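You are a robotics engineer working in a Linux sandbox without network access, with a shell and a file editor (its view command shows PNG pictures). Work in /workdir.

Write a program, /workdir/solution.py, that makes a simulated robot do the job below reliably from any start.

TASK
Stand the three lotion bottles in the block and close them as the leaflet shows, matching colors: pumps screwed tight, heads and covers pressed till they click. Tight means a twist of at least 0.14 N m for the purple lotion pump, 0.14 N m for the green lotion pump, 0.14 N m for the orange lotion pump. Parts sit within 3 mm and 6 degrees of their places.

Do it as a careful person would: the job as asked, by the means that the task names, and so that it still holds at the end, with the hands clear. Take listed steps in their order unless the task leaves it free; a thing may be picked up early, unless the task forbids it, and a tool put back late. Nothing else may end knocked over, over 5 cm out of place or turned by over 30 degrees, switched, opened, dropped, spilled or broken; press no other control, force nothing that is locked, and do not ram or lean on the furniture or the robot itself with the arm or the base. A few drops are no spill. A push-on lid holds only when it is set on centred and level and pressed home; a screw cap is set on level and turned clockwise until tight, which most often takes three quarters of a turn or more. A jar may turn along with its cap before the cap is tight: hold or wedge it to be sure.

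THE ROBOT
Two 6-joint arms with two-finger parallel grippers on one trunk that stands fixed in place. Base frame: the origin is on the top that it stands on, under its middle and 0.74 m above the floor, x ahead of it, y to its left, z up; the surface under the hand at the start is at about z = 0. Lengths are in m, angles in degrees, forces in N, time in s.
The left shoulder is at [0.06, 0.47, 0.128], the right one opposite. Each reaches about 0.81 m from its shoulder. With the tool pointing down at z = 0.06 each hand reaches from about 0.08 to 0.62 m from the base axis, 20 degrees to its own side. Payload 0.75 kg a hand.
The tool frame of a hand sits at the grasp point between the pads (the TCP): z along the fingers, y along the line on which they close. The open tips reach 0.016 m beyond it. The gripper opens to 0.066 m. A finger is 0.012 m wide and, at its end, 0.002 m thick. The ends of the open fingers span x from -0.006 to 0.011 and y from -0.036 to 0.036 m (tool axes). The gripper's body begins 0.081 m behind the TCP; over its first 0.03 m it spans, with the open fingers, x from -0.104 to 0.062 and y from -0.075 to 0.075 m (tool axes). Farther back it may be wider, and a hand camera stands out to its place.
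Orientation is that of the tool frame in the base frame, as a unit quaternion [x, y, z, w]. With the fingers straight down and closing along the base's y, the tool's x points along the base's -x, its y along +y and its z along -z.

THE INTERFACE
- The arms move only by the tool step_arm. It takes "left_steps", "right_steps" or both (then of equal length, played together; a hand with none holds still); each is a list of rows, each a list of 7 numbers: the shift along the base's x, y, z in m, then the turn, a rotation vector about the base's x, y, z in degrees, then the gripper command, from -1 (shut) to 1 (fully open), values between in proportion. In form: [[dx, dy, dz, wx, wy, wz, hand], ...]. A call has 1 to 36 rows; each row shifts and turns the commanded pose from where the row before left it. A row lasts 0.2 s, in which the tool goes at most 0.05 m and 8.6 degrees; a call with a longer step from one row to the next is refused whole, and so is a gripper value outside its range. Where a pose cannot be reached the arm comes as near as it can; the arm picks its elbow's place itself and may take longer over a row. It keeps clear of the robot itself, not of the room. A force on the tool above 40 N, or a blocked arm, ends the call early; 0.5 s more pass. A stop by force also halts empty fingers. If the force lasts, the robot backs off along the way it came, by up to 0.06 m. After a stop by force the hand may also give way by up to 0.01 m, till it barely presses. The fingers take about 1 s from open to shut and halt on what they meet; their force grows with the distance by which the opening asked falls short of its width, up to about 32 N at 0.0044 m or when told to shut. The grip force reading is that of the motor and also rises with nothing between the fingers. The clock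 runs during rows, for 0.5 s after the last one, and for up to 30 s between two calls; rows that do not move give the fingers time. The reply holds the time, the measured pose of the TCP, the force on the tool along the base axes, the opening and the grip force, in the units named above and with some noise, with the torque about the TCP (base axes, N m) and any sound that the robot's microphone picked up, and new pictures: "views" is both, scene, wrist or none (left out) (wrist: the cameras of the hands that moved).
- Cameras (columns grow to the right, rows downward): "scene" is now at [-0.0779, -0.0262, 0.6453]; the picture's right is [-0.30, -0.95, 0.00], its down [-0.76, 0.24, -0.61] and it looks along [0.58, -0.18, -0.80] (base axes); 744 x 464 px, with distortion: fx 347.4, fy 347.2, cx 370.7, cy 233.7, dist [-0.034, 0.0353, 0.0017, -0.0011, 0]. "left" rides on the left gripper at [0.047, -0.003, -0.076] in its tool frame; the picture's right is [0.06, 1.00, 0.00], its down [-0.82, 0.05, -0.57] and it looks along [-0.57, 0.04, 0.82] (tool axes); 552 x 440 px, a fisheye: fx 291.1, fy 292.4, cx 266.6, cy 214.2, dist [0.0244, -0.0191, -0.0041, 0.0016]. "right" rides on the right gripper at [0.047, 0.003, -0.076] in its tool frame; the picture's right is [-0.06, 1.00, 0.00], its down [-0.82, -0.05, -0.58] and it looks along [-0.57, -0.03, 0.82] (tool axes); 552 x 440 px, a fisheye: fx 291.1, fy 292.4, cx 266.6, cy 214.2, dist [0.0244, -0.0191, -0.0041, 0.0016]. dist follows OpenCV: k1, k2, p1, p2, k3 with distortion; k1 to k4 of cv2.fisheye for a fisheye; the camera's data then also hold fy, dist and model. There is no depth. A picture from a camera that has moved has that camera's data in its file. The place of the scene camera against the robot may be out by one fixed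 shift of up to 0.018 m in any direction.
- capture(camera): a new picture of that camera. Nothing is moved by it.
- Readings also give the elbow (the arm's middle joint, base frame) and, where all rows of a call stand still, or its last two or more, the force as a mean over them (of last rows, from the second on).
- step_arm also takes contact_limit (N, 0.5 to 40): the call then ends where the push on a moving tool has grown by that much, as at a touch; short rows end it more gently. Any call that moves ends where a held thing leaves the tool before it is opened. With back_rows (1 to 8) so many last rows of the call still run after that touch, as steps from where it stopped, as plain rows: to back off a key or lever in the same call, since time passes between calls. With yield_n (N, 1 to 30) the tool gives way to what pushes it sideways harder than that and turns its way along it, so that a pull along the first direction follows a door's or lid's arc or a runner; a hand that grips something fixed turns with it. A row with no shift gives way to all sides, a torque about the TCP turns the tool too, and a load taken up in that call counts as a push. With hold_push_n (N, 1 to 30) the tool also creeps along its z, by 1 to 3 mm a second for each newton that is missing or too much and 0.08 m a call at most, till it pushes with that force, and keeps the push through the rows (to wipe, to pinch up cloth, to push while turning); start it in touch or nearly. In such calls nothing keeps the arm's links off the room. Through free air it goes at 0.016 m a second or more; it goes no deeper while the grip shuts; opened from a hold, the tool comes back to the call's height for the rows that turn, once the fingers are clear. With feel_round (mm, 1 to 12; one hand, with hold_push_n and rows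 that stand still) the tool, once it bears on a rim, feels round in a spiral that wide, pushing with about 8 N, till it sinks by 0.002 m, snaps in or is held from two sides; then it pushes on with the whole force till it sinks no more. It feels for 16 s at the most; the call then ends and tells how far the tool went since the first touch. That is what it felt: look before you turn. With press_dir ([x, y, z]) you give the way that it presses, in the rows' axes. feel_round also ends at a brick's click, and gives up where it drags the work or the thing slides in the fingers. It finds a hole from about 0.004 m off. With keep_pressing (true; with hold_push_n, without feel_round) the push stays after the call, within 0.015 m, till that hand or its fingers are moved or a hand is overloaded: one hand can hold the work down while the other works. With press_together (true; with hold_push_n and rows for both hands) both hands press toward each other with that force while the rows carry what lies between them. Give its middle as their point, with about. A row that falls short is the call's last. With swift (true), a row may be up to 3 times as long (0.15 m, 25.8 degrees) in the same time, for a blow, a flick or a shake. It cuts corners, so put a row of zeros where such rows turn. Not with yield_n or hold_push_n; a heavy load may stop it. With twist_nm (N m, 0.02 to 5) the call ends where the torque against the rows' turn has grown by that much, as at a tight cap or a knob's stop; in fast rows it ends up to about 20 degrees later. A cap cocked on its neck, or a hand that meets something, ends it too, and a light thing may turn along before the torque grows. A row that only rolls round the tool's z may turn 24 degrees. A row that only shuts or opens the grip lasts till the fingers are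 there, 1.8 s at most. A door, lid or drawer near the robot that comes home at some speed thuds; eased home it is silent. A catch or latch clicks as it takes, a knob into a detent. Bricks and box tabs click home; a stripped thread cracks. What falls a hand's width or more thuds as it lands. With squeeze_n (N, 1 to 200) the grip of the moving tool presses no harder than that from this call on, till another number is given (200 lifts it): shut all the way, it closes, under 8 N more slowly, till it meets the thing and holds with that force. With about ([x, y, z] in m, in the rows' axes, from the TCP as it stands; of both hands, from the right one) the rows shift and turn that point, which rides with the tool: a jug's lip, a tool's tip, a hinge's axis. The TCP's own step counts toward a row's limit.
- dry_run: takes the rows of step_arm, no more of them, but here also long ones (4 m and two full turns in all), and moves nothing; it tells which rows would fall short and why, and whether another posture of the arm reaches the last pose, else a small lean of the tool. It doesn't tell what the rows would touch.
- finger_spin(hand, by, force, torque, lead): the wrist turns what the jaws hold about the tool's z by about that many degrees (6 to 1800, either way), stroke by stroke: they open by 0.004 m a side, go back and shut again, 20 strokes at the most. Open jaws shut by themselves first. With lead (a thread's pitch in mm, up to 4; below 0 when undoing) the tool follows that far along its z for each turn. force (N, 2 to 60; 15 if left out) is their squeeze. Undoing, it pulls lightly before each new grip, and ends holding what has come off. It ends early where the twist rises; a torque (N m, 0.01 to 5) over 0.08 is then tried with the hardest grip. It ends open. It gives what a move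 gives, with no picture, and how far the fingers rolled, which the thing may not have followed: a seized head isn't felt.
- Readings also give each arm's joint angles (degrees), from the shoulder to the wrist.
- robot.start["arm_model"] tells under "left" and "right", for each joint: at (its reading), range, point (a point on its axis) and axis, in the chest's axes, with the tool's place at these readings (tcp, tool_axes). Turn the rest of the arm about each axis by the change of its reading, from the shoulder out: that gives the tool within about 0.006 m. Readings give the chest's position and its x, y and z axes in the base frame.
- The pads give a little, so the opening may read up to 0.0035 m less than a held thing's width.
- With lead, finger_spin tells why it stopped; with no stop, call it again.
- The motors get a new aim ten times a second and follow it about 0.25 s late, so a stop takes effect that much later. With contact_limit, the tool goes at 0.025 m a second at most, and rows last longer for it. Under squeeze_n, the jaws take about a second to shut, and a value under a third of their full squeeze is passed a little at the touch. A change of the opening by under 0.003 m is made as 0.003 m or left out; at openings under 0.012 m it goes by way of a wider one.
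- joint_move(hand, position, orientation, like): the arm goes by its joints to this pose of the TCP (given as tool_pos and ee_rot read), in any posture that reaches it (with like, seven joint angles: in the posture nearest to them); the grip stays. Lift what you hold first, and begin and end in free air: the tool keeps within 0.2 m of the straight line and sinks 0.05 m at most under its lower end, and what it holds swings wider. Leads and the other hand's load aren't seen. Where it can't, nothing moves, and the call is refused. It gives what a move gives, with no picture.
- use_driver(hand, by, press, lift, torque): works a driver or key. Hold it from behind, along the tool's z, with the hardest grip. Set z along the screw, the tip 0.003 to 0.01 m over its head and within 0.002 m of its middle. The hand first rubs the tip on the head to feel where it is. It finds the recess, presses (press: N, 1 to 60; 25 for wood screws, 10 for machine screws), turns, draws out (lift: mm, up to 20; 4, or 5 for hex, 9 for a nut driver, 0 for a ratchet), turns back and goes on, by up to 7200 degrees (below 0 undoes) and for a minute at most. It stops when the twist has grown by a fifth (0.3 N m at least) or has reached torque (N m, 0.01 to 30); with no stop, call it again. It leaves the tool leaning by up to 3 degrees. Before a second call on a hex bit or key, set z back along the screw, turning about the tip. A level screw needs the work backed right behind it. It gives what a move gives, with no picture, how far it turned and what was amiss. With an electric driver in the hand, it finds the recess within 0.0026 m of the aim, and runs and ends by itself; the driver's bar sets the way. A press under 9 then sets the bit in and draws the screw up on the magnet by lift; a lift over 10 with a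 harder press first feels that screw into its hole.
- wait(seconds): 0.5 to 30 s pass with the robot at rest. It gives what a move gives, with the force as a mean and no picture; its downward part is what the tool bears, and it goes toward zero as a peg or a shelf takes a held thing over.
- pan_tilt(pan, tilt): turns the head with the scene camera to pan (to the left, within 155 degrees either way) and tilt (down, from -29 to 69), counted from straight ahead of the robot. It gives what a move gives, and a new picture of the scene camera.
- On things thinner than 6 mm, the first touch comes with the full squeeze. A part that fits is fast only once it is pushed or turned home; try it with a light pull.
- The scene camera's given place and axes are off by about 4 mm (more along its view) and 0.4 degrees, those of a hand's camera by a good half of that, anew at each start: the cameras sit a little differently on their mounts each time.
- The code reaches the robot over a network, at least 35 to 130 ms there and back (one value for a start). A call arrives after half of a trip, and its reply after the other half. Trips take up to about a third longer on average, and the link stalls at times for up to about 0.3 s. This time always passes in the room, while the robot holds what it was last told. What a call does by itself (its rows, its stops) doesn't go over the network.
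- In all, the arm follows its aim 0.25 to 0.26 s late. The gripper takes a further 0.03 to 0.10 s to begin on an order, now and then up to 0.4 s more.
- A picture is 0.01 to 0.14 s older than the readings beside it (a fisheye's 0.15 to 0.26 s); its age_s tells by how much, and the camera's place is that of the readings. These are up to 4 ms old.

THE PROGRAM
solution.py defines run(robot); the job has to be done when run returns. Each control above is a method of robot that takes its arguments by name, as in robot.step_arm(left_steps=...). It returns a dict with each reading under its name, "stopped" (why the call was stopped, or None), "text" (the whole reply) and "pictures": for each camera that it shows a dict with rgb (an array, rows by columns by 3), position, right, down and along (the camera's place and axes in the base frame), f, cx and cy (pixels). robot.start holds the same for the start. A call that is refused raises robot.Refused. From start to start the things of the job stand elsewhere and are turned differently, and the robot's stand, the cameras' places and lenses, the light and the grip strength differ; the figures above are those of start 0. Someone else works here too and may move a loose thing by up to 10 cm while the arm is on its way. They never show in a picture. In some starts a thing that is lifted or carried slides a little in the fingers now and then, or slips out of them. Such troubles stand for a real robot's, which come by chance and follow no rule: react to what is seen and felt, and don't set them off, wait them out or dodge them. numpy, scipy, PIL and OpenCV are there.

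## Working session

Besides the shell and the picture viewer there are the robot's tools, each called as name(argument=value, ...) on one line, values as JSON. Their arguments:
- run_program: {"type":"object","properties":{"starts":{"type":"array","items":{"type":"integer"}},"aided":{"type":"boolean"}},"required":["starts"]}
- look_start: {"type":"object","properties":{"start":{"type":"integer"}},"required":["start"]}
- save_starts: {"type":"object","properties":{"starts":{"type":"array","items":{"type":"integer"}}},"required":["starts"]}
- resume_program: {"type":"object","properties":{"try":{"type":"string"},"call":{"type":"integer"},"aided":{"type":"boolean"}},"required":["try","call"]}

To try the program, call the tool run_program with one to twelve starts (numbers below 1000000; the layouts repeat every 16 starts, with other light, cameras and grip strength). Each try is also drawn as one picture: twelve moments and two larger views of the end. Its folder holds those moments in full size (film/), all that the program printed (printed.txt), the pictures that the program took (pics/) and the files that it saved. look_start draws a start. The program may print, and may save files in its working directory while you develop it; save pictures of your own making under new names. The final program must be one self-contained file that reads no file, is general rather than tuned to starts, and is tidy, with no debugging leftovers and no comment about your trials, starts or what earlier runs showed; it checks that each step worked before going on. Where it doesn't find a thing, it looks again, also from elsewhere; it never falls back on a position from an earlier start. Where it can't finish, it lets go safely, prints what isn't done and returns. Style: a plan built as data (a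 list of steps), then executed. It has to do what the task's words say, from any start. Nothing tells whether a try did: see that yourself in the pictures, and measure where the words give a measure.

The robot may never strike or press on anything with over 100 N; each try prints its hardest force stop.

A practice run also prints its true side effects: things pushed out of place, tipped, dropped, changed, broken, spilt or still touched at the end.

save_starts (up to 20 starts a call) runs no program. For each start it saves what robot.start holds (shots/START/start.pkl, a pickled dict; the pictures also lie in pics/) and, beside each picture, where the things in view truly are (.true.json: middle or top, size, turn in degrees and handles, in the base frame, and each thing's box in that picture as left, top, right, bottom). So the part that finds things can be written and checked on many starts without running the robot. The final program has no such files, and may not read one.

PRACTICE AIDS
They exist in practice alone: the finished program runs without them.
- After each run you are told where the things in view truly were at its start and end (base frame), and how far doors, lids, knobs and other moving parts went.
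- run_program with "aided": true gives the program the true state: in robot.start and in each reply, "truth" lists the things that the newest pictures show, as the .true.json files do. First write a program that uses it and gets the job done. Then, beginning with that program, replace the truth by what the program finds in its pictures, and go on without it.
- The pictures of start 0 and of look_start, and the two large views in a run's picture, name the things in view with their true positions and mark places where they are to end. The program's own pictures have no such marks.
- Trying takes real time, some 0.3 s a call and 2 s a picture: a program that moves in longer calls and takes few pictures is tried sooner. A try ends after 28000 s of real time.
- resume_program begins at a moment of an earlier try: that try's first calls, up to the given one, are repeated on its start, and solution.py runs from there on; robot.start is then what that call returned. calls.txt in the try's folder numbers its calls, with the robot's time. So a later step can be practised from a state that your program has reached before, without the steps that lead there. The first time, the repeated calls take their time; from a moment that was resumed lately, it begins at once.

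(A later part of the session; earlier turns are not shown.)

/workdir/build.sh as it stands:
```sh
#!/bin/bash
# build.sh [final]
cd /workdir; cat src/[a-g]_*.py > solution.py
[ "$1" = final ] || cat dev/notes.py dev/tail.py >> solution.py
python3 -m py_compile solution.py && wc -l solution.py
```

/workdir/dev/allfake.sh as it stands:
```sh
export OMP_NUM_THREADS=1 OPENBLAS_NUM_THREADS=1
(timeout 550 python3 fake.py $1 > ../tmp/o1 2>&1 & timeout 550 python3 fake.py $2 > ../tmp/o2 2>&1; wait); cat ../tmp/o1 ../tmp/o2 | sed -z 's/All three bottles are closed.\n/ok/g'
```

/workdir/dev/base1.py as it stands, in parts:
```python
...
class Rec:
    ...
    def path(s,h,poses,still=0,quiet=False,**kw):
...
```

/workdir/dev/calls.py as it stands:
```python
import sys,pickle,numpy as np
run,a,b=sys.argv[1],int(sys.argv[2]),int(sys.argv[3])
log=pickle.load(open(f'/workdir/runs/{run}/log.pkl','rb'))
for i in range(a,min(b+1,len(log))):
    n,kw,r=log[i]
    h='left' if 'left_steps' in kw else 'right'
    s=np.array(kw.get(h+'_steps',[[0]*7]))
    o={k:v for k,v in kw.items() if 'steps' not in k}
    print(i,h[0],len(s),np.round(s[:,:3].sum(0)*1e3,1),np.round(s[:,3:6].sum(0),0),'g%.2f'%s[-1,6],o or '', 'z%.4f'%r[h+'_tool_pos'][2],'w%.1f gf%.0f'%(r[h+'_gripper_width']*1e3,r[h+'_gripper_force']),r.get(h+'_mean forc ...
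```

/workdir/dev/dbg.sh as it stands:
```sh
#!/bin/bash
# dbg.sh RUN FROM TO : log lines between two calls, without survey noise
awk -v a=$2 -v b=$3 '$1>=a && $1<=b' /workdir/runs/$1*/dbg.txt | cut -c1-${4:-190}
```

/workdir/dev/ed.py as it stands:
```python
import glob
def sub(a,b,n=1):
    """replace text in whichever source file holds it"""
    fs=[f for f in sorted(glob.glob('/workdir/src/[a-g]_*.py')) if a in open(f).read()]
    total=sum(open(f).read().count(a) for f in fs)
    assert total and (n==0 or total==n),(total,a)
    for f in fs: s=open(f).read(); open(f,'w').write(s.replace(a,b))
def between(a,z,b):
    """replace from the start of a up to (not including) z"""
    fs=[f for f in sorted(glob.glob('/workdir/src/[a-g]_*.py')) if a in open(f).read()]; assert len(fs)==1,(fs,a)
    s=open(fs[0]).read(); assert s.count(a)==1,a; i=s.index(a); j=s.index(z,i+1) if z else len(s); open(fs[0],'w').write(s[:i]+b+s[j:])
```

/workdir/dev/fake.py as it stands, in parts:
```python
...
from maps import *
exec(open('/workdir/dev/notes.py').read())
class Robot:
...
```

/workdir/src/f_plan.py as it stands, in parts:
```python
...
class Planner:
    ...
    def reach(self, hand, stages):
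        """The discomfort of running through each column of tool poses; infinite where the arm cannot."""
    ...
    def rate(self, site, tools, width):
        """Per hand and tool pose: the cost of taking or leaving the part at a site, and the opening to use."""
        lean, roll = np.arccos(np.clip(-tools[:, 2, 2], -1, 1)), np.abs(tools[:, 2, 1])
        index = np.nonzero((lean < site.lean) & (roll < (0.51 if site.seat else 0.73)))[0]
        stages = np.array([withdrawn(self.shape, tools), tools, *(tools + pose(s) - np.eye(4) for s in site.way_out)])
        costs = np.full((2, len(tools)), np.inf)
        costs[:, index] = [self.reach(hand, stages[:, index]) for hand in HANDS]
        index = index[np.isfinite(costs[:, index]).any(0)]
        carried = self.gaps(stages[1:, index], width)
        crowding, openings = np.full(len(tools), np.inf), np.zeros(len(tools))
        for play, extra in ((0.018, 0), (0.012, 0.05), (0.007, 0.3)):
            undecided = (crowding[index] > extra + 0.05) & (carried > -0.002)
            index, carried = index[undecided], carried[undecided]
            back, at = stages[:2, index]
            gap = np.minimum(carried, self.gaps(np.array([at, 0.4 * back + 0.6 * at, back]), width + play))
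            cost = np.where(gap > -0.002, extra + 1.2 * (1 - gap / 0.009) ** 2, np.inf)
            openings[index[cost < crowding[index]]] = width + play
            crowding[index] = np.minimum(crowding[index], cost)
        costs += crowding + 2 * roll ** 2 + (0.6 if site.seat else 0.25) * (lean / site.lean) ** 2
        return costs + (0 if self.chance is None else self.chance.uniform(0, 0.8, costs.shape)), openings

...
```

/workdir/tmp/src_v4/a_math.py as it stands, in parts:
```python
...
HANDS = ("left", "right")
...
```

```bash
cd /workdir && sh dev/dbg.sh 026_start36 840 862 170 | grep -v "confirm\|found"; python3 dev/calls.py 026_start36 850 862 | cut -c1-200; grep -h "  settle" runs/026_*/dbg.txt | awk '{print $3}' | sort | uniq -c | tr '\n' ' '; grep -h " stroke " runs/026_*/dbg.txt | cut -c1-130
```

```text
840    travel right [300.0 -420.0 250.0] [0.3 1.0 1.0][0.3 0.2 0.0]
840 ##### surveyed
840 t2380 ===== place purple cover
840 route purple cover right lean 45 w30 o48 c0.21  -> seat
841    travel right [422.6 -228.4 64.5] [0.1 -2.0 2.9][-0.2 0.3 -0.5]
842    look 1 bl 9/10 bo 26/33 ra 54/65 stray [0.0 -0.3 0.2][0.0 0.1 -0.0]
842 refit purple cover q0.46 [-0.3 0.7 0.0][0.0 0.1 0.0]
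843    move [-0.4 0.7 1.4][0.4 -0.3 0.0] [6.6, 2.0, -1.0]
843    settle 0 [-0.4 0.7 1.4][0.4 -0.3 0.0]
844    move [-0.8 1.3 0.4][0.1 -0.1 0.1] [4.6, 1.5, -1.1]
845    settle 1 [-0.1 0.6 0.9][-0.1 -0.2 0.0]
847    move [0.5 -0.0 1.1][0.2 -0.0 0.1] [0.4, 0.5, -2.6]
848    look 1 bl 36/66 bo 17/17 ra 31/43 stray [-0.0 -0.1 0.2][0.0 0.0 0.0]
848 hold purple cover q0.36 tool axes [-0.2 -0.2 -0.8][0.0 -0.2 -0.0] w28.8
849    travel right [356.4 177.1 178.2] [1.7 -0.7 -0.2][-0.1 0.1 -0.4]
850    look 1 bo 47/47 stray [-0.0 0.1 -0.0][0.0 0.0 -0.0]
850 hold purple cover q0.69 tool axes [-0.1 0.2 -0.8][-0.0 -0.4 0.0] w28.8
850 release lean 44 c0.93 q [64.1 50.4 30.3 3.7 55.2 -4.3]
850 refit purple head q0.67 [0.1 0.3 0.1][-0.0 -0.0 -0.0]
851    move [0.4 -0.1 5.9][0.7 -0.1 -0.0] [-1.6, -4.8, 0.2]
852    move [-0.3 0.4 -2.6][0.1 -0.1 0.2] [5.8, 10.0, 1.3]
860    trouble in settle : the hand could not be brought into place
860    trouble in execute : the hand could not be brought into place
861    travel right [229.2 197.9 71.5] [-0.7 0.6 -4.2][-0.8 0.2 -0.1]
862    move [-1.3 0.4 1.4][0.1 0.0 0.5] [0.0, -2.0, 4.1]
850 r 2 [0. 0. 0.] [0. 0. 0.] g-1.00 {'views': 'wrist'} z0.1781 w28.8 gf30 [-3.8, -8.19, -1.04] [-0.12, 0.07, -0.01]   pic
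851 r 5 [-1.7  0.9  2.1] [-0.  0.  1.] g-1.00  z0.1810 w28.8 gf30 [-2.22, -5.06, -0.83] [-0.03, -0.04, -0.03]   
852 r 9 [-0.9 -1.1 -3.3] [ 1. -1. -0.] g-1.00  z0.1470 w28.8 gf30 [5.49, 11.23, 0.8] [-0.15, 0.07, 0.03]   
853 r 4 [ 0.4 -0.4 -2.8] [-1.  0.  0.] g-1.00  z0.1465 w28.8 gf30 [-0.26, -1.04, -2.39] [0.13, -0.03, 0.01]   
854 r 4 [ 1.8  1.8 -0.4] [ 1. -0. -0.] g-1.00  z0.1534 w28.8 gf30 [0.37, 0.8, -0.92] [-0.12, 0.03, 0.03]   
855 r 4 [  0.3  -1.6 -11.3] [-1.  0. -0.] g-1.00  z0.1461 w28.8 gf30 [3.43, 7.5, 1.17] [-0.12, 0.03, 0.01]   
856 r 4 [ 0.9 -0.5  2.5] [-0. -0.  0.] g-1.00  z0.1462 w28.8 gf30 [0.81, 1.42, -1.25] [0.09, -0.07, -0.04]   
857 r 4 [0.8 0.2 1.1] [-0. -0. -0.] g-1.00  z0.1524 w28.8 gf31 [-2.53, -4.98, -2.08] [0.11, -0.04, 0.01]   
858 r 4 [-1.3  0.6 -6. ] [-0.  0.  0.] g-1.00  z0.1503 w28.8 gf30 [0.68, 0.63, -0.06] [0.11, -0.04, 0.01]   
859 r 4 [-1.3 -0.3 -2.3] [-0.  0.  0.] g-1.00  z0.1501 w28.8 gf30 [1.23, 2.49, 0.16] [0.09, -0.08, -0.03]   
860 r 4 [-1.1 -0.3 -3. ] [-0.  0.  0.] g-1.00  z0.1424 w28.8 gf30 [3.17, 6.29, 1.26] [-0.18, 0.03, 0.01]   
861 r 20 [-126.8   23.1  -93.4] [-2.  1. -1.] g-1.00  z0.0673 w28.8 gf30 [0.18, 0.71, 1.68] [-0.11, 0.03, -0.04]   
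862 r 14 [  0.9  -0.3 -29.5] [ 1. -0. -0.] g-1.00  z0.0379 w28.8 gf30 [-0.23, -0.64, 3.16] [-0.13, 0.07, -0.01]   
    113 0      84 1      41 2       9 3       8 4       3 5       1 6       5 7       4 8 172 t481 stroke orange pump 240 [-2.1 -0.8 -2.5][-1.9 -0.7 0.2] F [-0.7, -3.6, 0.4] T [0.14, 0.2, 0.03] heard None | None
181 t511 stroke orange pump 240 [-0.5 0.7 -3.9][-2.3 -0.9 0.3] F [2.1, -2.7, 7.9] T [0.41, 0.21, 0.03] heard None | None
190 t535 stroke orange pump 60 [1.7 0.5 -0.2][-0.8 -1.6 2.2] F [1.2, -1.9, 2.9] T [0.06, 0.06, -0.06] heard None | stopped in row 
199 t552 stroke orange pump 8 [-1.0 -1.1 -1.4][-0.1 -0.1 1.0] F [1.8, -4.2, 6.8] T [0.01, 0.05, -0.25] heard None | stopped in row
249 t694 stroke purple pump 240 [0.3 1.5 -2.5][0.3 0.1 -0.1] F [-0.7, 1.2, 6.9] T [0.14, 0.25, 0.04] heard None | None
259 t725 stroke purple pump 240 [-0.3 -0.1 -2.5][-0.3 -0.2 -0.0] F [1.8, 0.6, 10.2] T [0.32, 0.22, 0.02] heard None | None
268 t750 stroke purple pump 52 [0.7 -0.4 -1.8][-0.5 -0.1 -2.2] F [1.8, -2.1, 5.6] T [0.12, 0.16, -0.06] heard None | stopped in ro
276 t764 stroke purple pump 8 [0.3 -1.1 -1.6][-0.3 -0.0 1.0] F [-0.7, 0.1, 4.3] T [0.01, 0.15, -0.25] heard None | stopped in row 
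304 t834 stroke green pump 240 [-1.2 -1.6 -2.8][-0.8 -0.3 0.1] F [2.4, -2.8, 12.4] T [0.38, 0.18, -0.01] heard None | None
313 t864 stroke green pump 240 [-0.2 -0.4 -4.8][-0.0 -0.1 -0.0] F [-1.1, 2.5, -0.2] T [-0.2, -0.19, 0.04] heard None | None
322 t888 stroke green pump 60 [1.0 0.6 -2.7][-0.2 -0.3 0.1] F [-0.5, 0.1, 0.3] T [0.08, 0.15, -0.04] heard None | stopped in row 9
330 t903 stroke green pump 8 [0.5 -0.1 -0.7][-0.1 -0.1 0.2] F [-0.8, 1.0, 1.6] T [0.09, 0.22, -0.27] heard None | stopped in row 3
180 t549 stroke purple pump 240 [0.7 1.0 -3.6][0.1 -0.2 0.5] F [0.5, -0.8, 6.6] T [0.16, 0.19, 0.06] heard None | None
189 t579 stroke purple pump 240 [-0.4 -0.7 -3.4][-0.1 0.1 0.5] F [-0.9, -1.5, 9.7] T [0.22, 0.05, 0.03] heard None | None
199 t605 stroke purple pump 60 [1.2 0.3 -0.4][-0.2 -0.2 2.7] F [0.9, -2.1, 3.0] T [0.18, 0.14, -0.01] heard None | stopped in row 
207 t621 stroke purple pump 8 [0.0 -0.2 -0.4][-0.4 0.2 0.1] F [1.5, -0.9, -0.4] T [0.05, 0.04, -0.12] heard None | stopped in row 
246 t728 stroke orange pump 240 [-1.7 -0.9 -2.5][-1.0 -0.7 -0.2] F [-3.4, 2.5, 1.3] T [-0.17, -0.08, 0.05] heard None | None
257 t760 stroke orange pump 240 [-1.6 -1.0 -4.2][-1.3 -0.8 0.1] F [-3.1, 4.8, 0.5] T [-0.21, -0.12, 0.04] heard None | None
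266 t785 stroke orange pump 52 [0.8 -0.4 -0.1][-0.8 -1.1 1.4] F [-3.2, 6.0, 0.4] T [-0.12, -0.12, -0.03] heard None | stopped in r
275 t801 stroke orange pump 8 [1.3 0.7 -0.4][-0.3 -0.4 1.2] F [-2.0, 4.9, 0.4] T [-0.18, -0.17, -0.27] heard None | stopped in row
310 t884 stroke green pump 240 [-1.0 -0.4 -3.8][0.1 -0.5 0.3] F [-0.4, 0.6, 1.5] T [-0.28, -0.12, 0.03] heard None | None
320 t915 stroke green pump 240 [-0.2 -1.7 -2.9][-0.3 -0.4 0.1] F [-1.4, 1.0, 3.1] T [-0.18, -0.03, 0.03] heard None | None
330 t942 stroke green pump 60 [2.3 0.3 -0.9][-0.3 -0.5 -2.6] F [-0.6, 1.0, 1.2] T [-0.07, 0.07, -0.04] heard None | stopped in row
339 t958 stroke green pump 8 [-0.1 0.4 -0.4][0.1 -0.0 2.9] F [-2.2, 3.3, -4.8] T [-0.18, -0.23, -0.28] heard None | stopped in row
241 t730 stroke purple pump 240 [-1.1 -0.6 -2.0][0.3 -0.3 0.4] F [-0.4, 0.6, 7.3] T [0.06, 0.25, 0.08] heard None | None
252 t763 stroke purple pump 240 [-0.5 -0.9 -2.9][-0.1 -0.5 -0.0] F [0.0, -0.5, 13.1] T [0.08, 0.18, 0.05] heard None | None
262 t789 stroke purple pump 60 [-0.1 0.1 -0.9][-0.1 0.1 2.9] F [1.9, -0.9, 1.6] T [-0.01, 0.09, -0.01] heard None | stopped in row
270 t804 stroke purple pump 8 [0.7 -0.1 -0.5][-0.2 0.1 0.0] F [0.2, 0.2, 1.6] T [-0.12, -0.07, -0.25] heard None | stopped in row 
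363 t1091 stroke orange pump 240 [-2.2 -1.7 -1.2][-1.3 -0.9 0.4] F [4.7, -8.6, 11.0] T [0.32, 0.34, 0.05] heard None | None
374 t1123 stroke orange pump 240 [-0.6 -1.8 -3.6][-0.6 -0.5 0.3] F [-1.4, 3.1, 3.3] T [-0.16, -0.06, 0.03] heard None | None
483 t1455 stroke orange pump 60 [0.1 -0.5 -2.5][-0.5 -0.2 -0.2] F [-0.5, 1.7, -0.1] T [-0.14, -0.11, -0.05] heard None | stopped i
492 t1471 stroke orange pump 8 [-0.8 -0.4 -0.1][-0.2 -0.2 -0.0] F [-2.7, 2.2, 0.1] T [-0.11, -0.07, -0.27] heard None | stopped in
146 t441 stroke purple pump 240 [-1.7 -0.5 -3.3][0.1 0.2 0.5] F [-1.2, 0.1, 8.5] T [0.27, 0.23, 0.02] heard None | None
155 t470 stroke purple pump 240 [-0.1 -0.4 -2.6][0.2 -0.0 0.7] F [-0.2, 0.4, 4.3] T [-0.14, -0.07, 0.05] heard None | None
164 t495 stroke purple pump 60 [-1.4 -0.6 -1.6][-0.0 0.3 -1.5] F [-0.1, -1.2, 1.0] T [-0.12, 0.01, -0.06] heard None | stopped in 
172 t509 stroke purple pump 8 [0.5 0.2 -0.2][-0.1 0.3 3.3] F [-0.1, 0.1, -0.3] T [-0.05, 0.02, -0.24] heard None | stopped in row 
227 t660 stroke green pump 240 [-1.0 0.0 -2.9][-0.4 0.2 0.3] F [0.2, -1.4, 4.1] T [0.14, 0.0, 0.02] heard None | None
236 t689 stroke green pump 240 [0.4 0.2 -2.6][0.2 -0.0 0.6] F [0.0, 0.6, 8.1] T [0.13, 0.19, 0.03] heard None | None
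246 t715 stroke green pump 60 [0.3 -0.3 -1.1][-0.3 -0.4 0.5] F [-0.4, 1.9, 0.2] T [-0.01, 0.09, -0.01] heard None | stopped in row
254 t730 stroke green pump 8 [-0.3 -0.7 -1.1][-0.0 -0.2 -0.5] F [0.1, -0.9, -0.8] T [-0.02, -0.08, -0.26] heard None | stopped in 
290 t843 stroke orange pump 240 [-0.4 0.0 -2.9][-0.1 0.1 0.5] F [3.0, -2.3, 13.0] T [0.12, 0.16, 0.06] heard None | None
300 t873 stroke orange pump 240 [-1.0 -1.7 -2.5][0.0 -0.1 0.1] F [-1.8, 1.8, 1.2] T [-0.13, -0.01, 0.04] heard None | None
309 t898 stroke orange pump 60 [1.0 0.5 -0.4][-0.9 -0.6 2.2] F [3.6, -2.8, 4.0] T [0.16, 0.09, -0.14] heard None | stopped in row 
317 t912 stroke orange pump 8 [0.4 -0.4 -0.9][-0.2 -0.1 0.7] F [-2.6, 3.4, -4.4] T [-0.21, -0.13, -0.27] heard None | stopped in r
```

```bash
cd /workdir && cat > tmp/e1.py <<'E'
import sys; sys.path.insert(0,'/workdir/dev')
from ed import *
sub('costs[:, index] = [self.reach(hand, stages[:, index]) for hand in HANDS]','costs[:, index] = [(3 if site.seat else 1) * self.reach(hand, stages[:, index]) for hand in HANDS]')
E
python3 tmp/e1.py; ./build.sh; cd dev && bash allfake.sh "8 0 2 4 6 10 12 14" "3 9 1 5 7 11 13 15"; grep -h "release lean" ../tmp/fake*.txt | tr -d '[]' | awk '{print int($9/5)*5}' | sort -n | uniq -c | head -5
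```

```text
2166 solution.py
8 ok   cpu 43 t 913 calls 381 legs 18 [' set_aside green pump'] max cost 2.16
0 ok   cpu 25 t 783 calls 327 legs 14 [] max cost 0.62
2 ok   cpu 22 t 783 calls 328 legs 14 [' set_aside green pump'] max cost 0.94
4 ok   cpu 31 t 836 calls 350 legs 16 [] max cost 1.12
6 ok   cpu 42 t 862 calls 364 legs 17 [' set_aside green pump'] max cost 1.67
10 ok   cpu 17 t 780 calls 327 legs 14 [] max cost 0.41
12 ok   cpu 33 t 847 calls 346 legs 15 [] max cost 0.86
14 ok   cpu 20 t 806 calls 339 legs 15 [] max cost 0.45
3 ok   cpu 38 t 774 calls 328 legs 14 [] max cost 1.2
9 ok   cpu 23 t 847 calls 360 legs 14 [' set_aside green pump'] max cost 0.62
1 ok   cpu 18 t 778 calls 329 legs 14 [] max cost 0.52
5 ok   cpu 23 t 767 calls 323 legs 14 [] max cost 0.43
7 ok   cpu 28 t 731 calls 310 legs 13 [] max cost 0.76
11 ok   cpu 18 t 829 calls 357 legs 14 [' set_aside green pump'] max cost 0.61
13 ok   cpu 9 t 733 calls 303 legs 12 [] max cost 0.22
15 ok   cpu 38 t 779 calls 328 legs 14 [] max cost 0.41
      1 40
     16 45
     18 50
     25 55
     45 60
```

run_program(starts=[48,49,50,51,52,53,54,56,57,59,60,61], aided=true)

```text
start 48: the program ran to its end; ended at 1514 s after 572 calls; force stops 0; side effects: none; picture: runs/027_start48/film.png
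truly, at the start (base frame, m): capping block middle [0.346, -0.01, 0.027], turned -90.0 degrees; purple lotion bottle middle [0.354, 0.173, 0.053], turned 0.0 degrees; green lotion bottle middle [0.25, 0.14, 0.053], turned 153.0 degrees; orange lotion bottle middle [0.455, 0.184, 0.053], turned 101.0 degrees; purple lotion pump middle [0.166, -0.206, 0.025], turned -126.0 degrees; purple pump head middle [0.206, -0.121, 0.019], turned 6.0 degrees; purple pump cover middle [0.508, -0.349, 0.015], turned -123.0 degrees; green lotion pump middle [0.429, -0.111, 0.025], turned -112.0 degrees; green pump head middle [0.187, 0.158, 0.019], turned 15.0 degrees; green pump cover middle [0.34, -0.339, 0.028], turned -132.0 degrees; orange lotion pump middle [0.336, -0.21, 0.066], turned -90.0 degrees; orange pump head middle [0.26, -0.088, 0.019], turned 154.0 degrees; orange pump cover middle [0.076, -0.173, 0.018], turned -45.0 degrees; white prep board middle [0.326, -0.01, 0.005], turned -90.0 degrees; pump rack middle [0.336, -0.21, 0.043], turned -90.0 degrees; guest towel middle [0.296, -0.503, 0.019], its own corners [[0.24, -0.393, 0.003], [0.224, -0.532, 0.019], [0.186, -0.612, 0.007], [0.315, -0.406, 0.05]], 33% lying open
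truly, at the end (base frame, m): capping block middle [0.347, -0.01, 0.027], turned -90.0 degrees; purple lotion bottle middle [0.355, 0.074, 0.063], turned -90.0 degrees; green lotion bottle middle [0.355, -0.01, 0.063], turned -90.0 degrees; orange lotion bottle middle [0.356, -0.095, 0.063], turned -90.0 degrees; purple lotion pump middle [0.355, 0.074, 0.081], turned -104.0 degrees; purple pump cover middle [0.355, 0.074, 0.127], turned 18.0 degrees; green lotion pump middle [0.355, -0.01, 0.081], turned -12.0 degrees; green pump cover middle [0.355, -0.01, 0.127], turned -112.0 degrees; orange lotion pump middle [0.356, -0.095, 0.081], turned 83.0 degrees; orange pump cover middle [0.356, -0.095, 0.127], turned -82.0 degrees; guest towel middle [0.296, -0.503, 0.019], its own corners [[0.24, -0.393, 0.003], [0.224, -0.532, 0.019], [0.186, -0.612, 0.007], [0.315, -0.406, 0.05]], 33% lying open; pump rack middle [0.337, -0.21, 0.043], turned -90.0 degrees
All three bottles are closed.
cpu 99 calls 573

start 49: the program ran to its end; ended at 1465 s after 557 calls; force stops 0; side effects: none; picture: runs/027_start49/film.png
truly, at the start (base frame, m): capping block middle [0.386, 0.106, 0.027], turned 97.0 degrees; purple lotion bottle middle [0.336, 0.305, 0.053], turned -90.0 degrees; green lotion bottle middle [0.226, 0.277, 0.053], turned 169.0 degrees; orange lotion bottle middle [0.426, 0.281, 0.053], turned 176.0 degrees; purple lotion pump middle [0.186, -0.121, 0.025], turned -166.0 degrees; purple pump head middle [0.226, 0.048, 0.019], turned -74.0 degrees; purple pump cover middle [0.448, -0.234, 0.027], turned -9.0 degrees; green lotion pump middle [0.421, -0.11, 0.066], turned -90.0 degrees; green pump head middle [0.156, 0.278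, 0.009], turned -64.0 degrees; green pump cover middle [0.339, -0.215, 0.028], turned 136.0 degrees; orange lotion pump middle [0.344, -0.078, 0.025], turned 166.0 degrees; orange pump head middle [0.268, 0.068, 0.019], turned 25.0 degrees; orange pump cover middle [0.259, -0.219, 0.028], turned 90.0 degrees; pump rack middle [0.336, -0.11, 0.043], turned -90.0 degrees; white prep board middle [0.326, 0.09, 0.005], turned -90.0 degrees; capping leaflet middle [0.596, 0.055, 0.133], turned -90.0 degrees
truly, at the end (base frame, m): capping block middle [0.387, 0.106, 0.027], turned 97.0 degrees; purple lotion bottle middle [0.389, 0.021, 0.063], turned 96.0 degrees; green lotion bottle middle [0.38, 0.105, 0.063], turned 97.0 degrees; orange lotion bottle middle [0.37, 0.189, 0.063], turned 96.0 degrees; purple lotion pump middle [0.389, 0.021, 0.081], turned 0.0 degrees; purple pump cover middle [0.389, 0.021, 0.127], turned 18.0 degrees; green lotion pump middle [0.38, 0.105, 0.081], turned -4.0 degrees; green pump cover middle [0.38, 0.105, 0.127], turned 61.0 degrees; orange lotion pump middle [0.37, 0.189, 0.081], turned 163.0 degrees; orange pump cover middle [0.37, 0.189, 0.127], turned 141.0 degrees; guest towel middle [0.296, -0.403, 0.019], its own corners [[0.24, -0.294, 0.003], [0.224, -0.432, 0.019], [0.186, -0.512, 0.007], [0.314, -0.306, 0.05]], 33% lying open; pump rack middle [0.337, -0.11, 0.043], turned -90.0 degrees; white prep board middle [0.326, 0.09, 0.005], turned -90.0 degrees
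All three bottles are closed.
cpu 88 calls 558

start 50: the program ran to its end; ended at 1671 s after 640 calls; force stops 0; side effects: none; picture: runs/027_start50/film.png
truly, at the start (base frame, m): capping block middle [0.346, 0.09, 0.027], turned -90.0 degrees; purple lotion bottle middle [0.437, 0.162, 0.053], turned 11.0 degrees; green lotion bottle middle [0.237, 0.251, 0.053], turned 85.0 degrees; orange lotion bottle middle [0.455, 0.08, 0.053], turned -86.0 degrees; purple lotion pump middle [0.171, -0.166, 0.016], turned -177.0 degrees; purple pump head middle [0.175, -0.002, 0.019], turned -76.0 degrees; purple pump cover middle [0.39, -0.225, 0.027], turned 161.0 degrees; green lotion pump middle [0.412, -0.085, 0.028], turned 172.0 degrees; green pump head middle [0.145, 0.3, 0.009], turned -87.0 degrees; green pump cover middle [0.303, -0.234, 0.028], turned 138.0 degrees; orange lotion pump middle [0.336, -0.11, 0.066], turned -90.0 degrees; orange pump head middle [0.169, -0.045, 0.019], turned -135.0 degrees; orange pump cover middle [0.163, -0.301, 0.018], turned -83.0 degrees; white prep board middle [0.326, 0.09, 0.005], turned -90.0 degrees; pump rack middle [0.336, -0.11, 0.043], turned -90.0 degrees; capping leaflet middle [0.593, 0.09, 0.133], turned -90.0 degrees
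truly, at the end (base frame, m): capping block middle [0.347, 0.09, 0.027], turned -90.0 degrees; purple lotion bottle middle [0.355, 0.174, 0.063], turned -90.0 degrees; green lotion bottle middle [0.355, 0.09, 0.063], turned -90.0 degrees; orange lotion bottle middle [0.355, 0.005, 0.063], turned -90.0 degrees; purple lotion pump middle [0.355, 0.174, 0.081], turned 60.0 degrees; purple pump cover middle [0.355, 0.174, 0.127], turned -143.0 degrees; green lotion pump middle [0.355, 0.09, 0.081], turned 54.0 degrees; green pump cover middle [0.355, 0.09, 0.127], turned -162.0 degrees; orange lotion pump middle [0.355, 0.005, 0.081], turned 94.0 degrees; orange pump cover middle [0.355, 0.005, 0.127], turned 48.0 degrees; guest towel middle [0.296, -0.403, 0.019], its own corners [[0.24, -0.294, 0.003], [0.224, -0.432, 0.019], [0.186, -0.512, 0.007], [0.314, -0.306, 0.05]], 33% lying open; pump rack middle [0.337, -0.11, 0.043], turned -90.0 degrees; white prep board middle [0.326, 0.09, 0.005], turned -90.0 degrees
All three bottles are closed.
cpu 144 calls 641

start 51: the program ran to its end; ended at 1569 s after 617 calls; force stops 0; side effects: none; picture: runs/027_start51/film.png
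truly, at the start (base frame, m): capping block middle [0.346, 0.14, 0.027], turned -90.0 degrees; purple lotion bottle middle [0.451, 0.33, 0.053], turned 24.0 degrees; green lotion bottle middle [0.1, 0.315, 0.021], turned 38.0 degrees; orange lotion bottle middle [0.451, 0.012, 0.053], turned -85.0 degrees; purple lotion pump middle [0.138, -0.053, 0.016], turned -89.0 degrees; purple pump head middle [0.273, 0.038, 0.019], turned -95.0 degrees; purple pump cover middle [0.378, -0.162, 0.027], turned -5.0 degrees; green lotion pump middle [0.436, 0.092, 0.025], turned 167.0 degrees; green pump head middle [0.137, 0.271, 0.009], turned -174.0 degrees; green pump cover middle [0.307, -0.184, 0.028], turned -32.0 degrees; orange lotion pump middle [0.432, 0.17, 0.025], turned -179.0 degrees; orange pump head middle [0.172, 0.016, 0.019], turned -12.0 degrees; orange pump cover middle [0.222, -0.182, 0.028], turned -136.0 degrees; pump rack middle [0.336, -0.06, 0.043], turned -90.0 degrees; white prep board middle [0.326, 0.14, 0.005], turned -90.0 degrees; guest towel middle [0.296, -0.353, 0.019], its own corners [[0.24, -0.244, 0.003], [0.224, -0.382, 0.019], [0.186, -0.462, 0.007], [0.314, -0.256, 0.05]], 33% lying open
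truly, at the end (base frame, m): capping block middle [0.347, 0.14, 0.027], turned -90.0 degrees; purple lotion bottle middle [0.355, 0.224, 0.063], turned -90.0 degrees; green lotion bottle middle [0.355, 0.139, 0.063], turned -90.0 degrees; orange lotion bottle middle [0.355, 0.055, 0.063], turned -90.0 degrees; purple lotion pump middle [0.356, 0.224, 0.081], turned -150.0 degrees; purple pump cover middle [0.356, 0.224, 0.127], turned 66.0 degrees; green lotion pump middle [0.355, 0.139, 0.081], turned 71.0 degrees; green pump cover middle [0.355, 0.139, 0.127], turned -24.0 degrees; orange lotion pump middle [0.355, 0.055, 0.081], turned -4.0 degrees; orange pump cover middle [0.356, 0.055, 0.127], turned -108.0 degrees; guest towel middle [0.296, -0.353, 0.019], its own corners [[0.24, -0.244, 0.003], [0.224, -0.382, 0.019], [0.186, -0.462, 0.007], [0.314, -0.256, 0.05]], 33% lying open; white prep board middle [0.326, 0.14, 0.005], turned -90.0 degrees; pump rack middle [0.337, -0.06, 0.043], turned -90.0 degrees; capping leaflet middle [0.602, 0.128, 0.133], turned -90.0 degrees
Looking again: the green head is not where it should be.
All three bottles are closed.
cpu 107 calls 618

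start 52: the program ran to its end; ended at 1790 s after 677 calls; force stops 0; side effects: none; picture: runs/027_start52/film.png
truly, at the start (base frame, m): capping block middle [0.346, 0.09, 0.027], turned -90.0 degrees; purple lotion bottle middle [0.339, 0.285, 0.053], turned 151.0 degrees; green lotion bottle middle [0.221, 0.243, 0.053], turned -113.0 degrees; orange lotion bottle middle [0.451, 0.047, 0.053], turned -35.0 degrees; purple lotion pump middle [0.153, -0.118, 0.016], turned -34.0 degrees; purple pump head middle [0.224, 0.113, 0.019], turned 29.0 degrees; purple pump cover middle [0.392, -0.219, 0.027], turned -109.0 degrees; green lotion pump middle [0.45, -0.068, 0.025], turned -167.0 degrees; green pump head middle [0.189, 0.321, 0.019], turned -80.0 degrees; green pump cover middle [0.519, -0.186, 0.015], turned -92.0 degrees; orange lotion pump middle [0.438, 0.169, 0.025], turned -112.0 degrees; orange pump head middle [0.273, -0.05, 0.019], turned 84.0 degrees; orange pump cover middle [0.215, -0.197, 0.028], turned -76.0 degrees; pump rack middle [0.336, -0.11, 0.043], turned -90.0 degrees; white prep board middle [0.326, 0.09, 0.005], turned -90.0 degrees; guest towel middle [0.296, -0.403, 0.019], its own corners [[0.24, -0.293, 0.003], [0.224, -0.432, 0.019], [0.186, -0.512, 0.007], [0.315, -0.306, 0.05]], 33% lying open
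truly, at the end (base frame, m): capping block middle [0.347, 0.09, 0.027], turned -90.0 degrees; purple lotion bottle middle [0.355, 0.175, 0.063], turned -90.0 degrees; green lotion bottle middle [0.355, 0.09, 0.063], turned -90.0 degrees; orange lotion bottle middle [0.355, 0.006, 0.063], turned -90.0 degrees; purple lotion pump middle [0.355, 0.175, 0.081], turned 99.0 degrees; purple pump cover middle [0.355, 0.175, 0.127], turned -65.0 degrees; green lotion pump middle [0.355, 0.09, 0.081], turned 21.0 degrees; green pump cover middle [0.355, 0.09, 0.127], turned -107.0 degrees; orange lotion pump middle [0.355, 0.006, 0.081], turned -25.0 degrees; orange pump cover middle [0.355, 0.006, 0.127], turned 179.0 degrees; guest towel middle [0.296, -0.403, 0.019], its own corners [[0.24, -0.293, 0.003], [0.224, -0.432, 0.019], [0.186, -0.512, 0.007], [0.315, -0.306, 0.05]], 33% lying open; pump rack middle [0.337, -0.11, 0.043], turned -90.0 degrees; white prep board middle [0.326, 0.09, 0.005], turned -90.0 degrees
Looking again: the orange cover is not where it should be.
All three bottles are closed.
cpu 112 calls 678

start 53: the program ran to its end; ended at 1452 s after 567 calls; force stops 0; side effects: none; picture: runs/027_start53/film.png
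truly, at the start (base frame, m): capping block middle [0.346, 0.09, 0.027], turned -90.0 degrees; purple lotion bottle middle [0.441, 0.15, 0.053], turned -173.0 degrees; green lotion bottle middle [0.251, 0.305, 0.053], turned -90.0 degrees; orange lotion bottle middle [0.45, 0.302, 0.053], turned 127.0 degrees; purple lotion pump middle [0.225, -0.274, 0.015], turned -97.0 degrees; purple pump head middle [0.22, 0.141, 0.019], turned -21.0 degrees; purple pump cover middle [0.451, -0.271, 0.015], turned -176.0 degrees; green lotion pump middle [0.443, 0.207, 0.025], turned -146.0 degrees; green pump head middle [0.186, 0.276, 0.019], turned -33.0 degrees; green pump cover middle [0.371, -0.181, 0.027], turned -59.0 degrees; orange lotion pump middle [0.43, 0.028, 0.025], turned -136.0 degrees; orange pump head middle [0.253, 0.026, 0.019], turned 141.0 degrees; orange pump cover middle [0.179, -0.142, 0.028], turned 145.0 degrees; pump rack middle [0.336, -0.11, 0.043], turned -90.0 degrees; white prep board middle [0.326, 0.09, 0.005], turned -90.0 degrees; capping leaflet middle [0.599, 0.112, 0.133], turned -91.0 degrees
truly, at the end (base frame, m): capping block middle [0.346, 0.089, 0.027], turned -90.0 degrees; purple lotion bottle middle [0.355, 0.174, 0.063], turned -90.0 degrees; green lotion bottle middle [0.354, 0.089, 0.063], turned -90.0 degrees; orange lotion bottle middle [0.354, 0.004, 0.063], turned -90.0 degrees; purple lotion pump middle [0.355, 0.174, 0.081], turned 152.0 degrees; purple pump cover middle [0.355, 0.174, 0.127], turned -49.0 degrees; green lotion pump middle [0.355, 0.089, 0.081], turned 29.0 degrees; green pump cover middle [0.355, 0.089, 0.127], turned -74.0 degrees; orange lotion pump middle [0.354, 0.004, 0.081], turned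 -28.0 degrees; orange pump cover middle [0.354, 0.004, 0.127], turned 140.0 degrees; guest towel middle [0.295, -0.401, 0.019], its own corners [[0.237, -0.29, 0.003], [0.224, -0.432, 0.018], [0.186, -0.512, 0.007], [0.31, -0.304, 0.043]], 34% lying open; pump rack middle [0.336, -0.11, 0.043], turned -90.0 degrees; white prep board middle [0.326, 0.09, 0.005], turned -90.0 degrees
All three bottles are closed.
cpu 83 calls 568

start 54: the program ran to its end; ended at 1643 s after 651 calls; force stops 0; side effects: none; picture: runs/027_start54/film.png
truly, at the start (base frame, m): capping block middle [0.346, 0.09, 0.027], turned -90.0 degrees; purple lotion bottle middle [0.36, 0.271, 0.053], turned 85.0 degrees; green lotion bottle middle [0.217, 0.205, 0.053], turned -123.0 degrees; orange lotion bottle middle [0.437, 0.077, 0.053], turned -88.0 degrees; purple lotion pump middle [0.153, -0.074, 0.024], turned -138.0 degrees; purple pump head middle [0.242, 0.012, 0.019], turned -176.0 degrees; purple pump cover middle [0.483, -0.175, 0.027], turned -35.0 degrees; green lotion pump middle [0.435, -0.071, 0.025], turned 113.0 degrees; green pump head middle [0.155, 0.298, 0.009], turned -99.0 degrees; green pump cover middle [0.288, -0.178, 0.028], turned -90.0 degrees; orange lotion pump middle [0.434, 0.141, 0.025], turned -95.0 degrees; orange pump head middle [0.194, -0.019, 0.019], turned -63.0 degrees; orange pump cover middle [0.189, -0.213, 0.028], turned -117.0 degrees; pump rack middle [0.336, -0.11, 0.043], turned -90.0 degrees; white prep board middle [0.326, 0.09, 0.005], turned -90.0 degrees; capping leaflet middle [0.593, 0.09, 0.133], turned -90.0 degrees
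truly, at the end (base frame, m): capping block middle [0.346, 0.09, 0.027], turned -90.0 degrees; purple lotion bottle middle [0.355, 0.174, 0.063], turned -90.0 degrees; green lotion bottle middle [0.355, 0.089, 0.063], turned -90.0 degrees; orange lotion bottle middle [0.355, 0.005, 0.063], turned -90.0 degrees; purple lotion pump middle [0.355, 0.174, 0.081], turned -120.0 degrees; purple pump cover middle [0.355, 0.174, 0.127], turned 93.0 degrees; green lotion pump middle [0.355, 0.089, 0.081], turned -129.0 degrees; green pump cover middle [0.355, 0.089, 0.127], turned -120.0 degrees; orange lotion pump middle [0.355, 0.005, 0.081], turned -93.0 degrees; orange pump cover middle [0.355, 0.005, 0.127], turned -164.0 degrees; guest towel middle [0.296, -0.403, 0.019], its own corners [[0.24, -0.293, 0.003], [0.224, -0.432, 0.019], [0.186, -0.512, 0.007], [0.315, -0.306, 0.05]], 33% lying open; pump rack middle [0.337, -0.11, 0.043], turned -90.0 degrees; white prep board middle [0.326, 0.09, 0.005], turned -90.0 degrees
All three bottles are closed.
cpu 101 calls 652

start 56: the program ran to its end; ended at 1959 s after 735 calls; force stops 0; side effects: none; picture: runs/027_start56/film.png
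truly, at the start (base frame, m): capping block middle [0.346, 0.09, 0.027], turned -90.0 degrees; purple lotion bottle middle [0.455, 0.192, 0.053], turned -22.0 degrees; green lotion bottle middle [0.107, 0.226, 0.021], turned 40.0 degrees; orange lotion bottle middle [0.414, 0.291, 0.053], turned 38.0 degrees; purple lotion pump middle [0.214, -0.25, 0.016], turned 31.0 degrees; purple pump head middle [0.264, 0.001, 0.019], turned 37.0 degrees; purple pump cover middle [0.328, -0.27, 0.015], turned 1.0 degrees; green lotion pump middle [0.314, -0.075, 0.025], turned 133.0 degrees; green pump head middle [0.141, 0.205, 0.009], turned -75.0 degrees; green pump cover middle [0.519, -0.206, 0.015], turned -97.0 degrees; orange lotion pump middle [0.421, 0.017, 0.025], turned -179.0 degrees; orange pump head middle [0.249, -0.044, 0.019], turned 34.0 degrees; orange pump cover middle [0.186, -0.071, 0.028], turned 52.0 degrees; pump rack middle [0.336, -0.11, 0.043], turned -90.0 degrees; white prep board middle [0.326, 0.09, 0.005], turned -90.0 degrees; guest towel middle [0.296, -0.403, 0.019], its own corners [[0.24, -0.294, 0.003], [0.224, -0.432, 0.019], [0.186, -0.512, 0.007], [0.314, -0.306, 0.05]], 33% lying open
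truly, at the end (base frame, m): capping block middle [0.347, 0.089, 0.027], turned -90.0 degrees; purple lotion bottle middle [0.355, 0.174, 0.063], turned -90.0 degrees; green lotion bottle middle [0.355, 0.089, 0.063], turned -90.0 degrees; orange lotion bottle middle [0.355, 0.004, 0.063], turned -90.0 degrees; purple lotion pump middle [0.355, 0.174, 0.081], turned 79.0 degrees; purple pump cover middle [0.355, 0.174, 0.127], turned 167.0 degrees; green lotion pump middle [0.355, 0.089, 0.081], turned -109.0 degrees; green pump cover middle [0.355, 0.089, 0.127], turned 136.0 degrees; orange lotion pump middle [0.355, 0.004, 0.081], turned -30.0 degrees; orange pump cover middle [0.355, 0.004, 0.127], turned 67.0 degrees; guest towel middle [0.292, -0.404, 0.017], its own corners [[0.223, -0.302, 0.003], [0.224, -0.437, 0.016], [0.187, -0.519, 0.005], [0.289, -0.314, 0.022]], 33% lying open; pump rack middle [0.337, -0.111, 0.043], turned -90.0 degrees; white prep board middle [0.326, 0.089, 0.005], turned -90.0 degrees
Looking again: the hand could not be brought into place.
All three bottles are closed.
cpu 225 calls 736

start 57: the program ran to its end; ended at 1640 s after 629 calls; force stops 0; side effects: none; picture: runs/027_start57/film.png
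truly, at the start (base frame, m): capping block middle [0.399, 0.117, 0.027], turned 99.0 degrees; purple lotion bottle middle [0.336, 0.305, 0.053], turned -90.0 degrees; green lotion bottle middle [0.171, 0.203, 0.053], turned -86.0 degrees; orange lotion bottle middle [0.421, 0.305, 0.053], turned -90.0 degrees; purple lotion pump middle [0.161, -0.17, 0.016], turned -13.0 degrees; purple pump head middle [0.272, 0.01, 0.019], turned 150.0 degrees; purple pump cover middle [0.519, -0.191, 0.015], turned 81.0 degrees; green lotion pump middle [0.357, -0.061, 0.025], turned 111.0 degrees; green pump head middle [0.149, 0.262, 0.009], turned 94.0 degrees; green pump cover middle [0.377, -0.211, 0.027], turned -49.0 degrees; orange lotion pump middle [0.336, -0.11, 0.066], turned -90.0 degrees; orange pump head middle [0.251, 0.069, 0.019], turned 86.0 degrees; orange pump cover middle [0.18, -0.239, 0.028], turned -137.0 degrees; pump rack middle [0.336, -0.11, 0.043], turned -90.0 degrees; white prep board middle [0.326, 0.09, 0.005], turned -90.0 degrees; capping leaflet middle [0.597, 0.081, 0.133], turned -89.0 degrees
truly, at the end (base frame, m): capping block middle [0.4, 0.116, 0.027], turned 99.0 degrees; purple lotion bottle middle [0.406, 0.031, 0.063], turned 99.0 degrees; green lotion bottle middle [0.393, 0.115, 0.063], turned 99.0 degrees; orange lotion bottle middle [0.379, 0.198, 0.063], turned 99.0 degrees; purple lotion pump middle [0.406, 0.031, 0.081], turned 102.0 degrees; purple pump cover middle [0.406, 0.031, 0.127], turned -138.0 degrees; green lotion pump middle [0.393, 0.115, 0.081], turned -143.0 degrees; green pump cover middle [0.393, 0.115, 0.127], turned -124.0 degrees; orange lotion pump middle [0.379, 0.198, 0.081], turned -21.0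 degrees; orange pump cover middle [0.379, 0.198, 0.127], turned -103.0 degrees; guest towel middle [0.296, -0.403, 0.019], its own corners [[0.24, -0.294, 0.003], [0.224, -0.432, 0.019], [0.186, -0.512, 0.007], [0.314, -0.306, 0.05]], 33% lying open; pump rack middle [0.337, -0.11, 0.043], turned -90.0 degrees; white prep board middle [0.327, 0.09, 0.005], turned -90.0 degrees
All three bottles are closed.
cpu 127 calls 630

start 59: the program ran to its end; ended at 1537 s after 620 calls; force stops 0; side effects: none; picture: runs/027_start59/film.png
truly, at the start (base frame, m): capping block middle [0.369, 0.077, 0.027], turned -87.0 degrees; purple lotion bottle middle [0.319, 0.266, 0.053], turned 31.0 degrees; green lotion bottle middle [0.174, 0.311, 0.053], turned -132.0 degrees; orange lotion bottle middle [0.446, 0.296, 0.053], turned 147.0 degrees; purple lotion pump middle [0.184, -0.067, 0.025], turned -173.0 degrees; purple pump head middle [0.136, 0.004, 0.009], turned 135.0 degrees; purple pump cover middle [0.463, -0.269, 0.015], turned -2.0 degrees; green lotion pump middle [0.458, -0.092, 0.025], turned 173.0 degrees; green pump head middle [0.233, 0.251, 0.019], turned -50.0 degrees; green pump cover middle [0.298, -0.232, 0.028], turned 19.0 degrees; orange lotion pump middle [0.336, -0.11, 0.066], turned -90.0 degrees; orange pump head middle [0.276, 0.084, 0.019], turned 4.0 degrees; orange pump cover middle [0.127, -0.173, 0.016], turned -91.0 degrees; pump rack middle [0.336, -0.11, 0.043], turned -90.0 degrees; white prep board middle [0.326, 0.09, 0.005], turned -90.0 degrees; capping leaflet middle [0.593, 0.09, 0.133], turned -90.0 degrees
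truly, at the end (base frame, m): capping block middle [0.37, 0.077, 0.027], turned -88.0 degrees; purple lotion bottle middle [0.375, 0.162, 0.063], turned -87.0 degrees; green lotion bottle middle [0.378, 0.078, 0.063], turned -88.0 degrees; orange lotion bottle middle [0.382, -0.007, 0.063], turned -88.0 degrees; purple lotion pump middle [0.375, 0.162, 0.081], turned -135.0 degrees; purple pump cover middle [0.375, 0.162, 0.127], turned -109.0 degrees; green lotion pump middle [0.378, 0.078, 0.081], turned 80.0 degrees; green pump cover middle [0.379, 0.078, 0.127], turned -10.0 degrees; orange lotion pump middle [0.382, -0.007, 0.081], turned 54.0 degrees; orange pump cover middle [0.382, -0.007, 0.127], turned -121.0 degrees; guest towel middle [0.296, -0.403, 0.019], its own corners [[0.24, -0.293, 0.003], [0.224, -0.432, 0.019], [0.186, -0.512, 0.007], [0.315, -0.306, 0.05]], 33% lying open; pump rack middle [0.336, -0.11, 0.043], turned -90.0 degrees; white prep board middle [0.326, 0.09, 0.005], turned -90.0 degrees
All three bottles are closed.
cpu 82 calls 621

start 60: the program ran to its end; ended at 1633 s after 642 calls; force stops 0; side effects: none; picture: runs/027_start60/film.png
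truly, at the start (base frame, m): capping block middle [0.346, -0.01, 0.027], turned -90.0 degrees; purple lotion bottle middle [0.454, 0.03, 0.053], turned -7.0 degrees; green lotion bottle middle [0.174, 0.163, 0.053], turned -149.0 degrees; orange lotion bottle middle [0.374, 0.21, 0.053], turned 175.0 degrees; purple lotion pump middle [0.157, -0.335, 0.029], turned -160.0 degrees; purple pump head middle [0.262, -0.111, 0.019], turned 14.0 degrees; purple pump cover middle [0.4, -0.33, 0.027], turned -99.0 degrees; green lotion pump middle [0.444, -0.124, 0.025], turned 111.0 degrees; green pump head middle [0.154, 0.234, 0.009], turned 94.0 degrees; green pump cover middle [0.467, -0.318, 0.027], turned -164.0 degrees; orange lotion pump middle [0.354, -0.155, 0.025], turned 87.0 degrees; orange pump head middle [0.272, 0.058, 0.019], turned -12.0 degrees; orange pump cover middle [0.181, -0.262, 0.028], turned 105.0 degrees; white prep board middle [0.326, -0.01, 0.005], turned -90.0 degrees; guest towel middle [0.296, -0.503, 0.019], its own corners [[0.24, -0.394, 0.003], [0.224, -0.532, 0.019], [0.186, -0.612, 0.007], [0.314, -0.406, 0.05]], 33% lying open; pump rack middle [0.336, -0.21, 0.043], turned -90.0 degrees
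truly, at the end (base frame, m): capping block middle [0.347, -0.01, 0.027], turned -90.0 degrees; purple lotion bottle middle [0.355, 0.074, 0.063], turned -90.0 degrees; green lotion bottle middle [0.355, -0.01, 0.063], turned -90.0 degrees; orange lotion bottle middle [0.355, -0.095, 0.063], turned -90.0 degrees; purple lotion pump middle [0.355, 0.074, 0.081], turned -176.0 degrees; purple pump cover middle [0.355, 0.074, 0.127], turned -102.0 degrees; green lotion pump middle [0.355, -0.01, 0.081], turned -129.0 degrees; green pump cover middle [0.356, -0.01, 0.127], turned -126.0 degrees; orange lotion pump middle [0.355, -0.095, 0.081], turned -126.0 degrees; orange pump cover middle [0.355, -0.095, 0.127], turned 104.0 degrees; guest towel middle [0.296, -0.503, 0.019], its own corners [[0.24, -0.394, 0.003], [0.224, -0.532, 0.019], [0.186, -0.612, 0.007], [0.314, -0.406, 0.05]], 33% lying open; pump rack middle [0.337, -0.21, 0.043], turned -90.0 degrees
All three bottles are closed.
cpu 93 calls 643

start 61: the program ran to its end; ended at 1736 s after 638 calls; force stops 0; side effects: none; picture: runs/027_start61/film.png
truly, at the start (base frame, m): capping block middle [0.316, 0.075, 0.027], turned -89.0 degrees; purple lotion bottle middle [0.433, 0.201, 0.053], turned 82.0 degrees; green lotion bottle middle [0.226, 0.248, 0.053], turned 79.0 degrees; orange lotion bottle middle [0.337, 0.264, 0.053], turned -160.0 degrees; purple lotion pump middle [0.168, -0.184, 0.025], turned -129.0 degrees; purple pump head middle [0.23, 0.074, 0.019], turned 78.0 degrees; purple pump cover middle [0.448, -0.219, 0.027], turned 76.0 degrees; green lotion pump middle [0.407, 0.057, 0.025], turned -169.0 degrees; green pump head middle [0.179,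 0.324, 0.019], turned -148.0 degrees; green pump cover middle [0.311, -0.227, 0.028], turned -104.0 degrees; orange lotion pump middle [0.336, -0.11, 0.066], turned -90.0 degrees; orange pump head middle [0.195, -0.017, 0.019], turned 73.0 degrees; orange pump cover middle [0.176, -0.294, 0.018], turned 4.0 degrees; pump rack middle [0.336, -0.11, 0.043], turned -90.0 degrees; white prep board middle [0.326, 0.09, 0.005], turned -90.0 degrees; guest towel middle [0.296, -0.403, 0.019], its own corners [[0.24, -0.294, 0.003], [0.224, -0.432, 0.019], [0.186, -0.512, 0.007], [0.314, -0.306, 0.05]], 33% lying open
truly, at the end (base frame, m): capping block middle [0.317, 0.075, 0.027], turned -89.0 degrees; purple lotion bottle middle [0.324, 0.16, 0.063], turned -89.0 degrees; green lotion bottle middle [0.325, 0.076, 0.063], turned -89.0 degrees; orange lotion bottle middle [0.326, -0.009, 0.063], turned -89.0 degrees; purple lotion pump middle [0.324, 0.16, 0.081], turned 82.0 degrees; purple pump cover middle [0.324, 0.16, 0.127], turned 152.0 degrees; green lotion pump middle [0.325, 0.076, 0.081], turned 25.0 degrees; green pump cover middle [0.325, 0.076, 0.127], turned -127.0 degrees; orange lotion pump middle [0.326, -0.009, 0.081], turned 122.0 degrees; orange pump cover middle [0.326, -0.009, 0.127], turned -163.0 degrees; guest towel middle [0.296, -0.403, 0.019], its own corners [[0.24, -0.294, 0.003], [0.224, -0.432, 0.019], [0.186, -0.512, 0.007], [0.311, -0.305, 0.044]], 33% lying open; pump rack middle [0.336, -0.11, 0.043], turned -90.0 degrees; white prep board middle [0.326, 0.09, 0.005], turned -90.0 degrees
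Looking again: the orange pump is not where it should be.
Looking again: the orange cover is not where it should be.
All three bottles are closed.
cpu 147 calls 639
```

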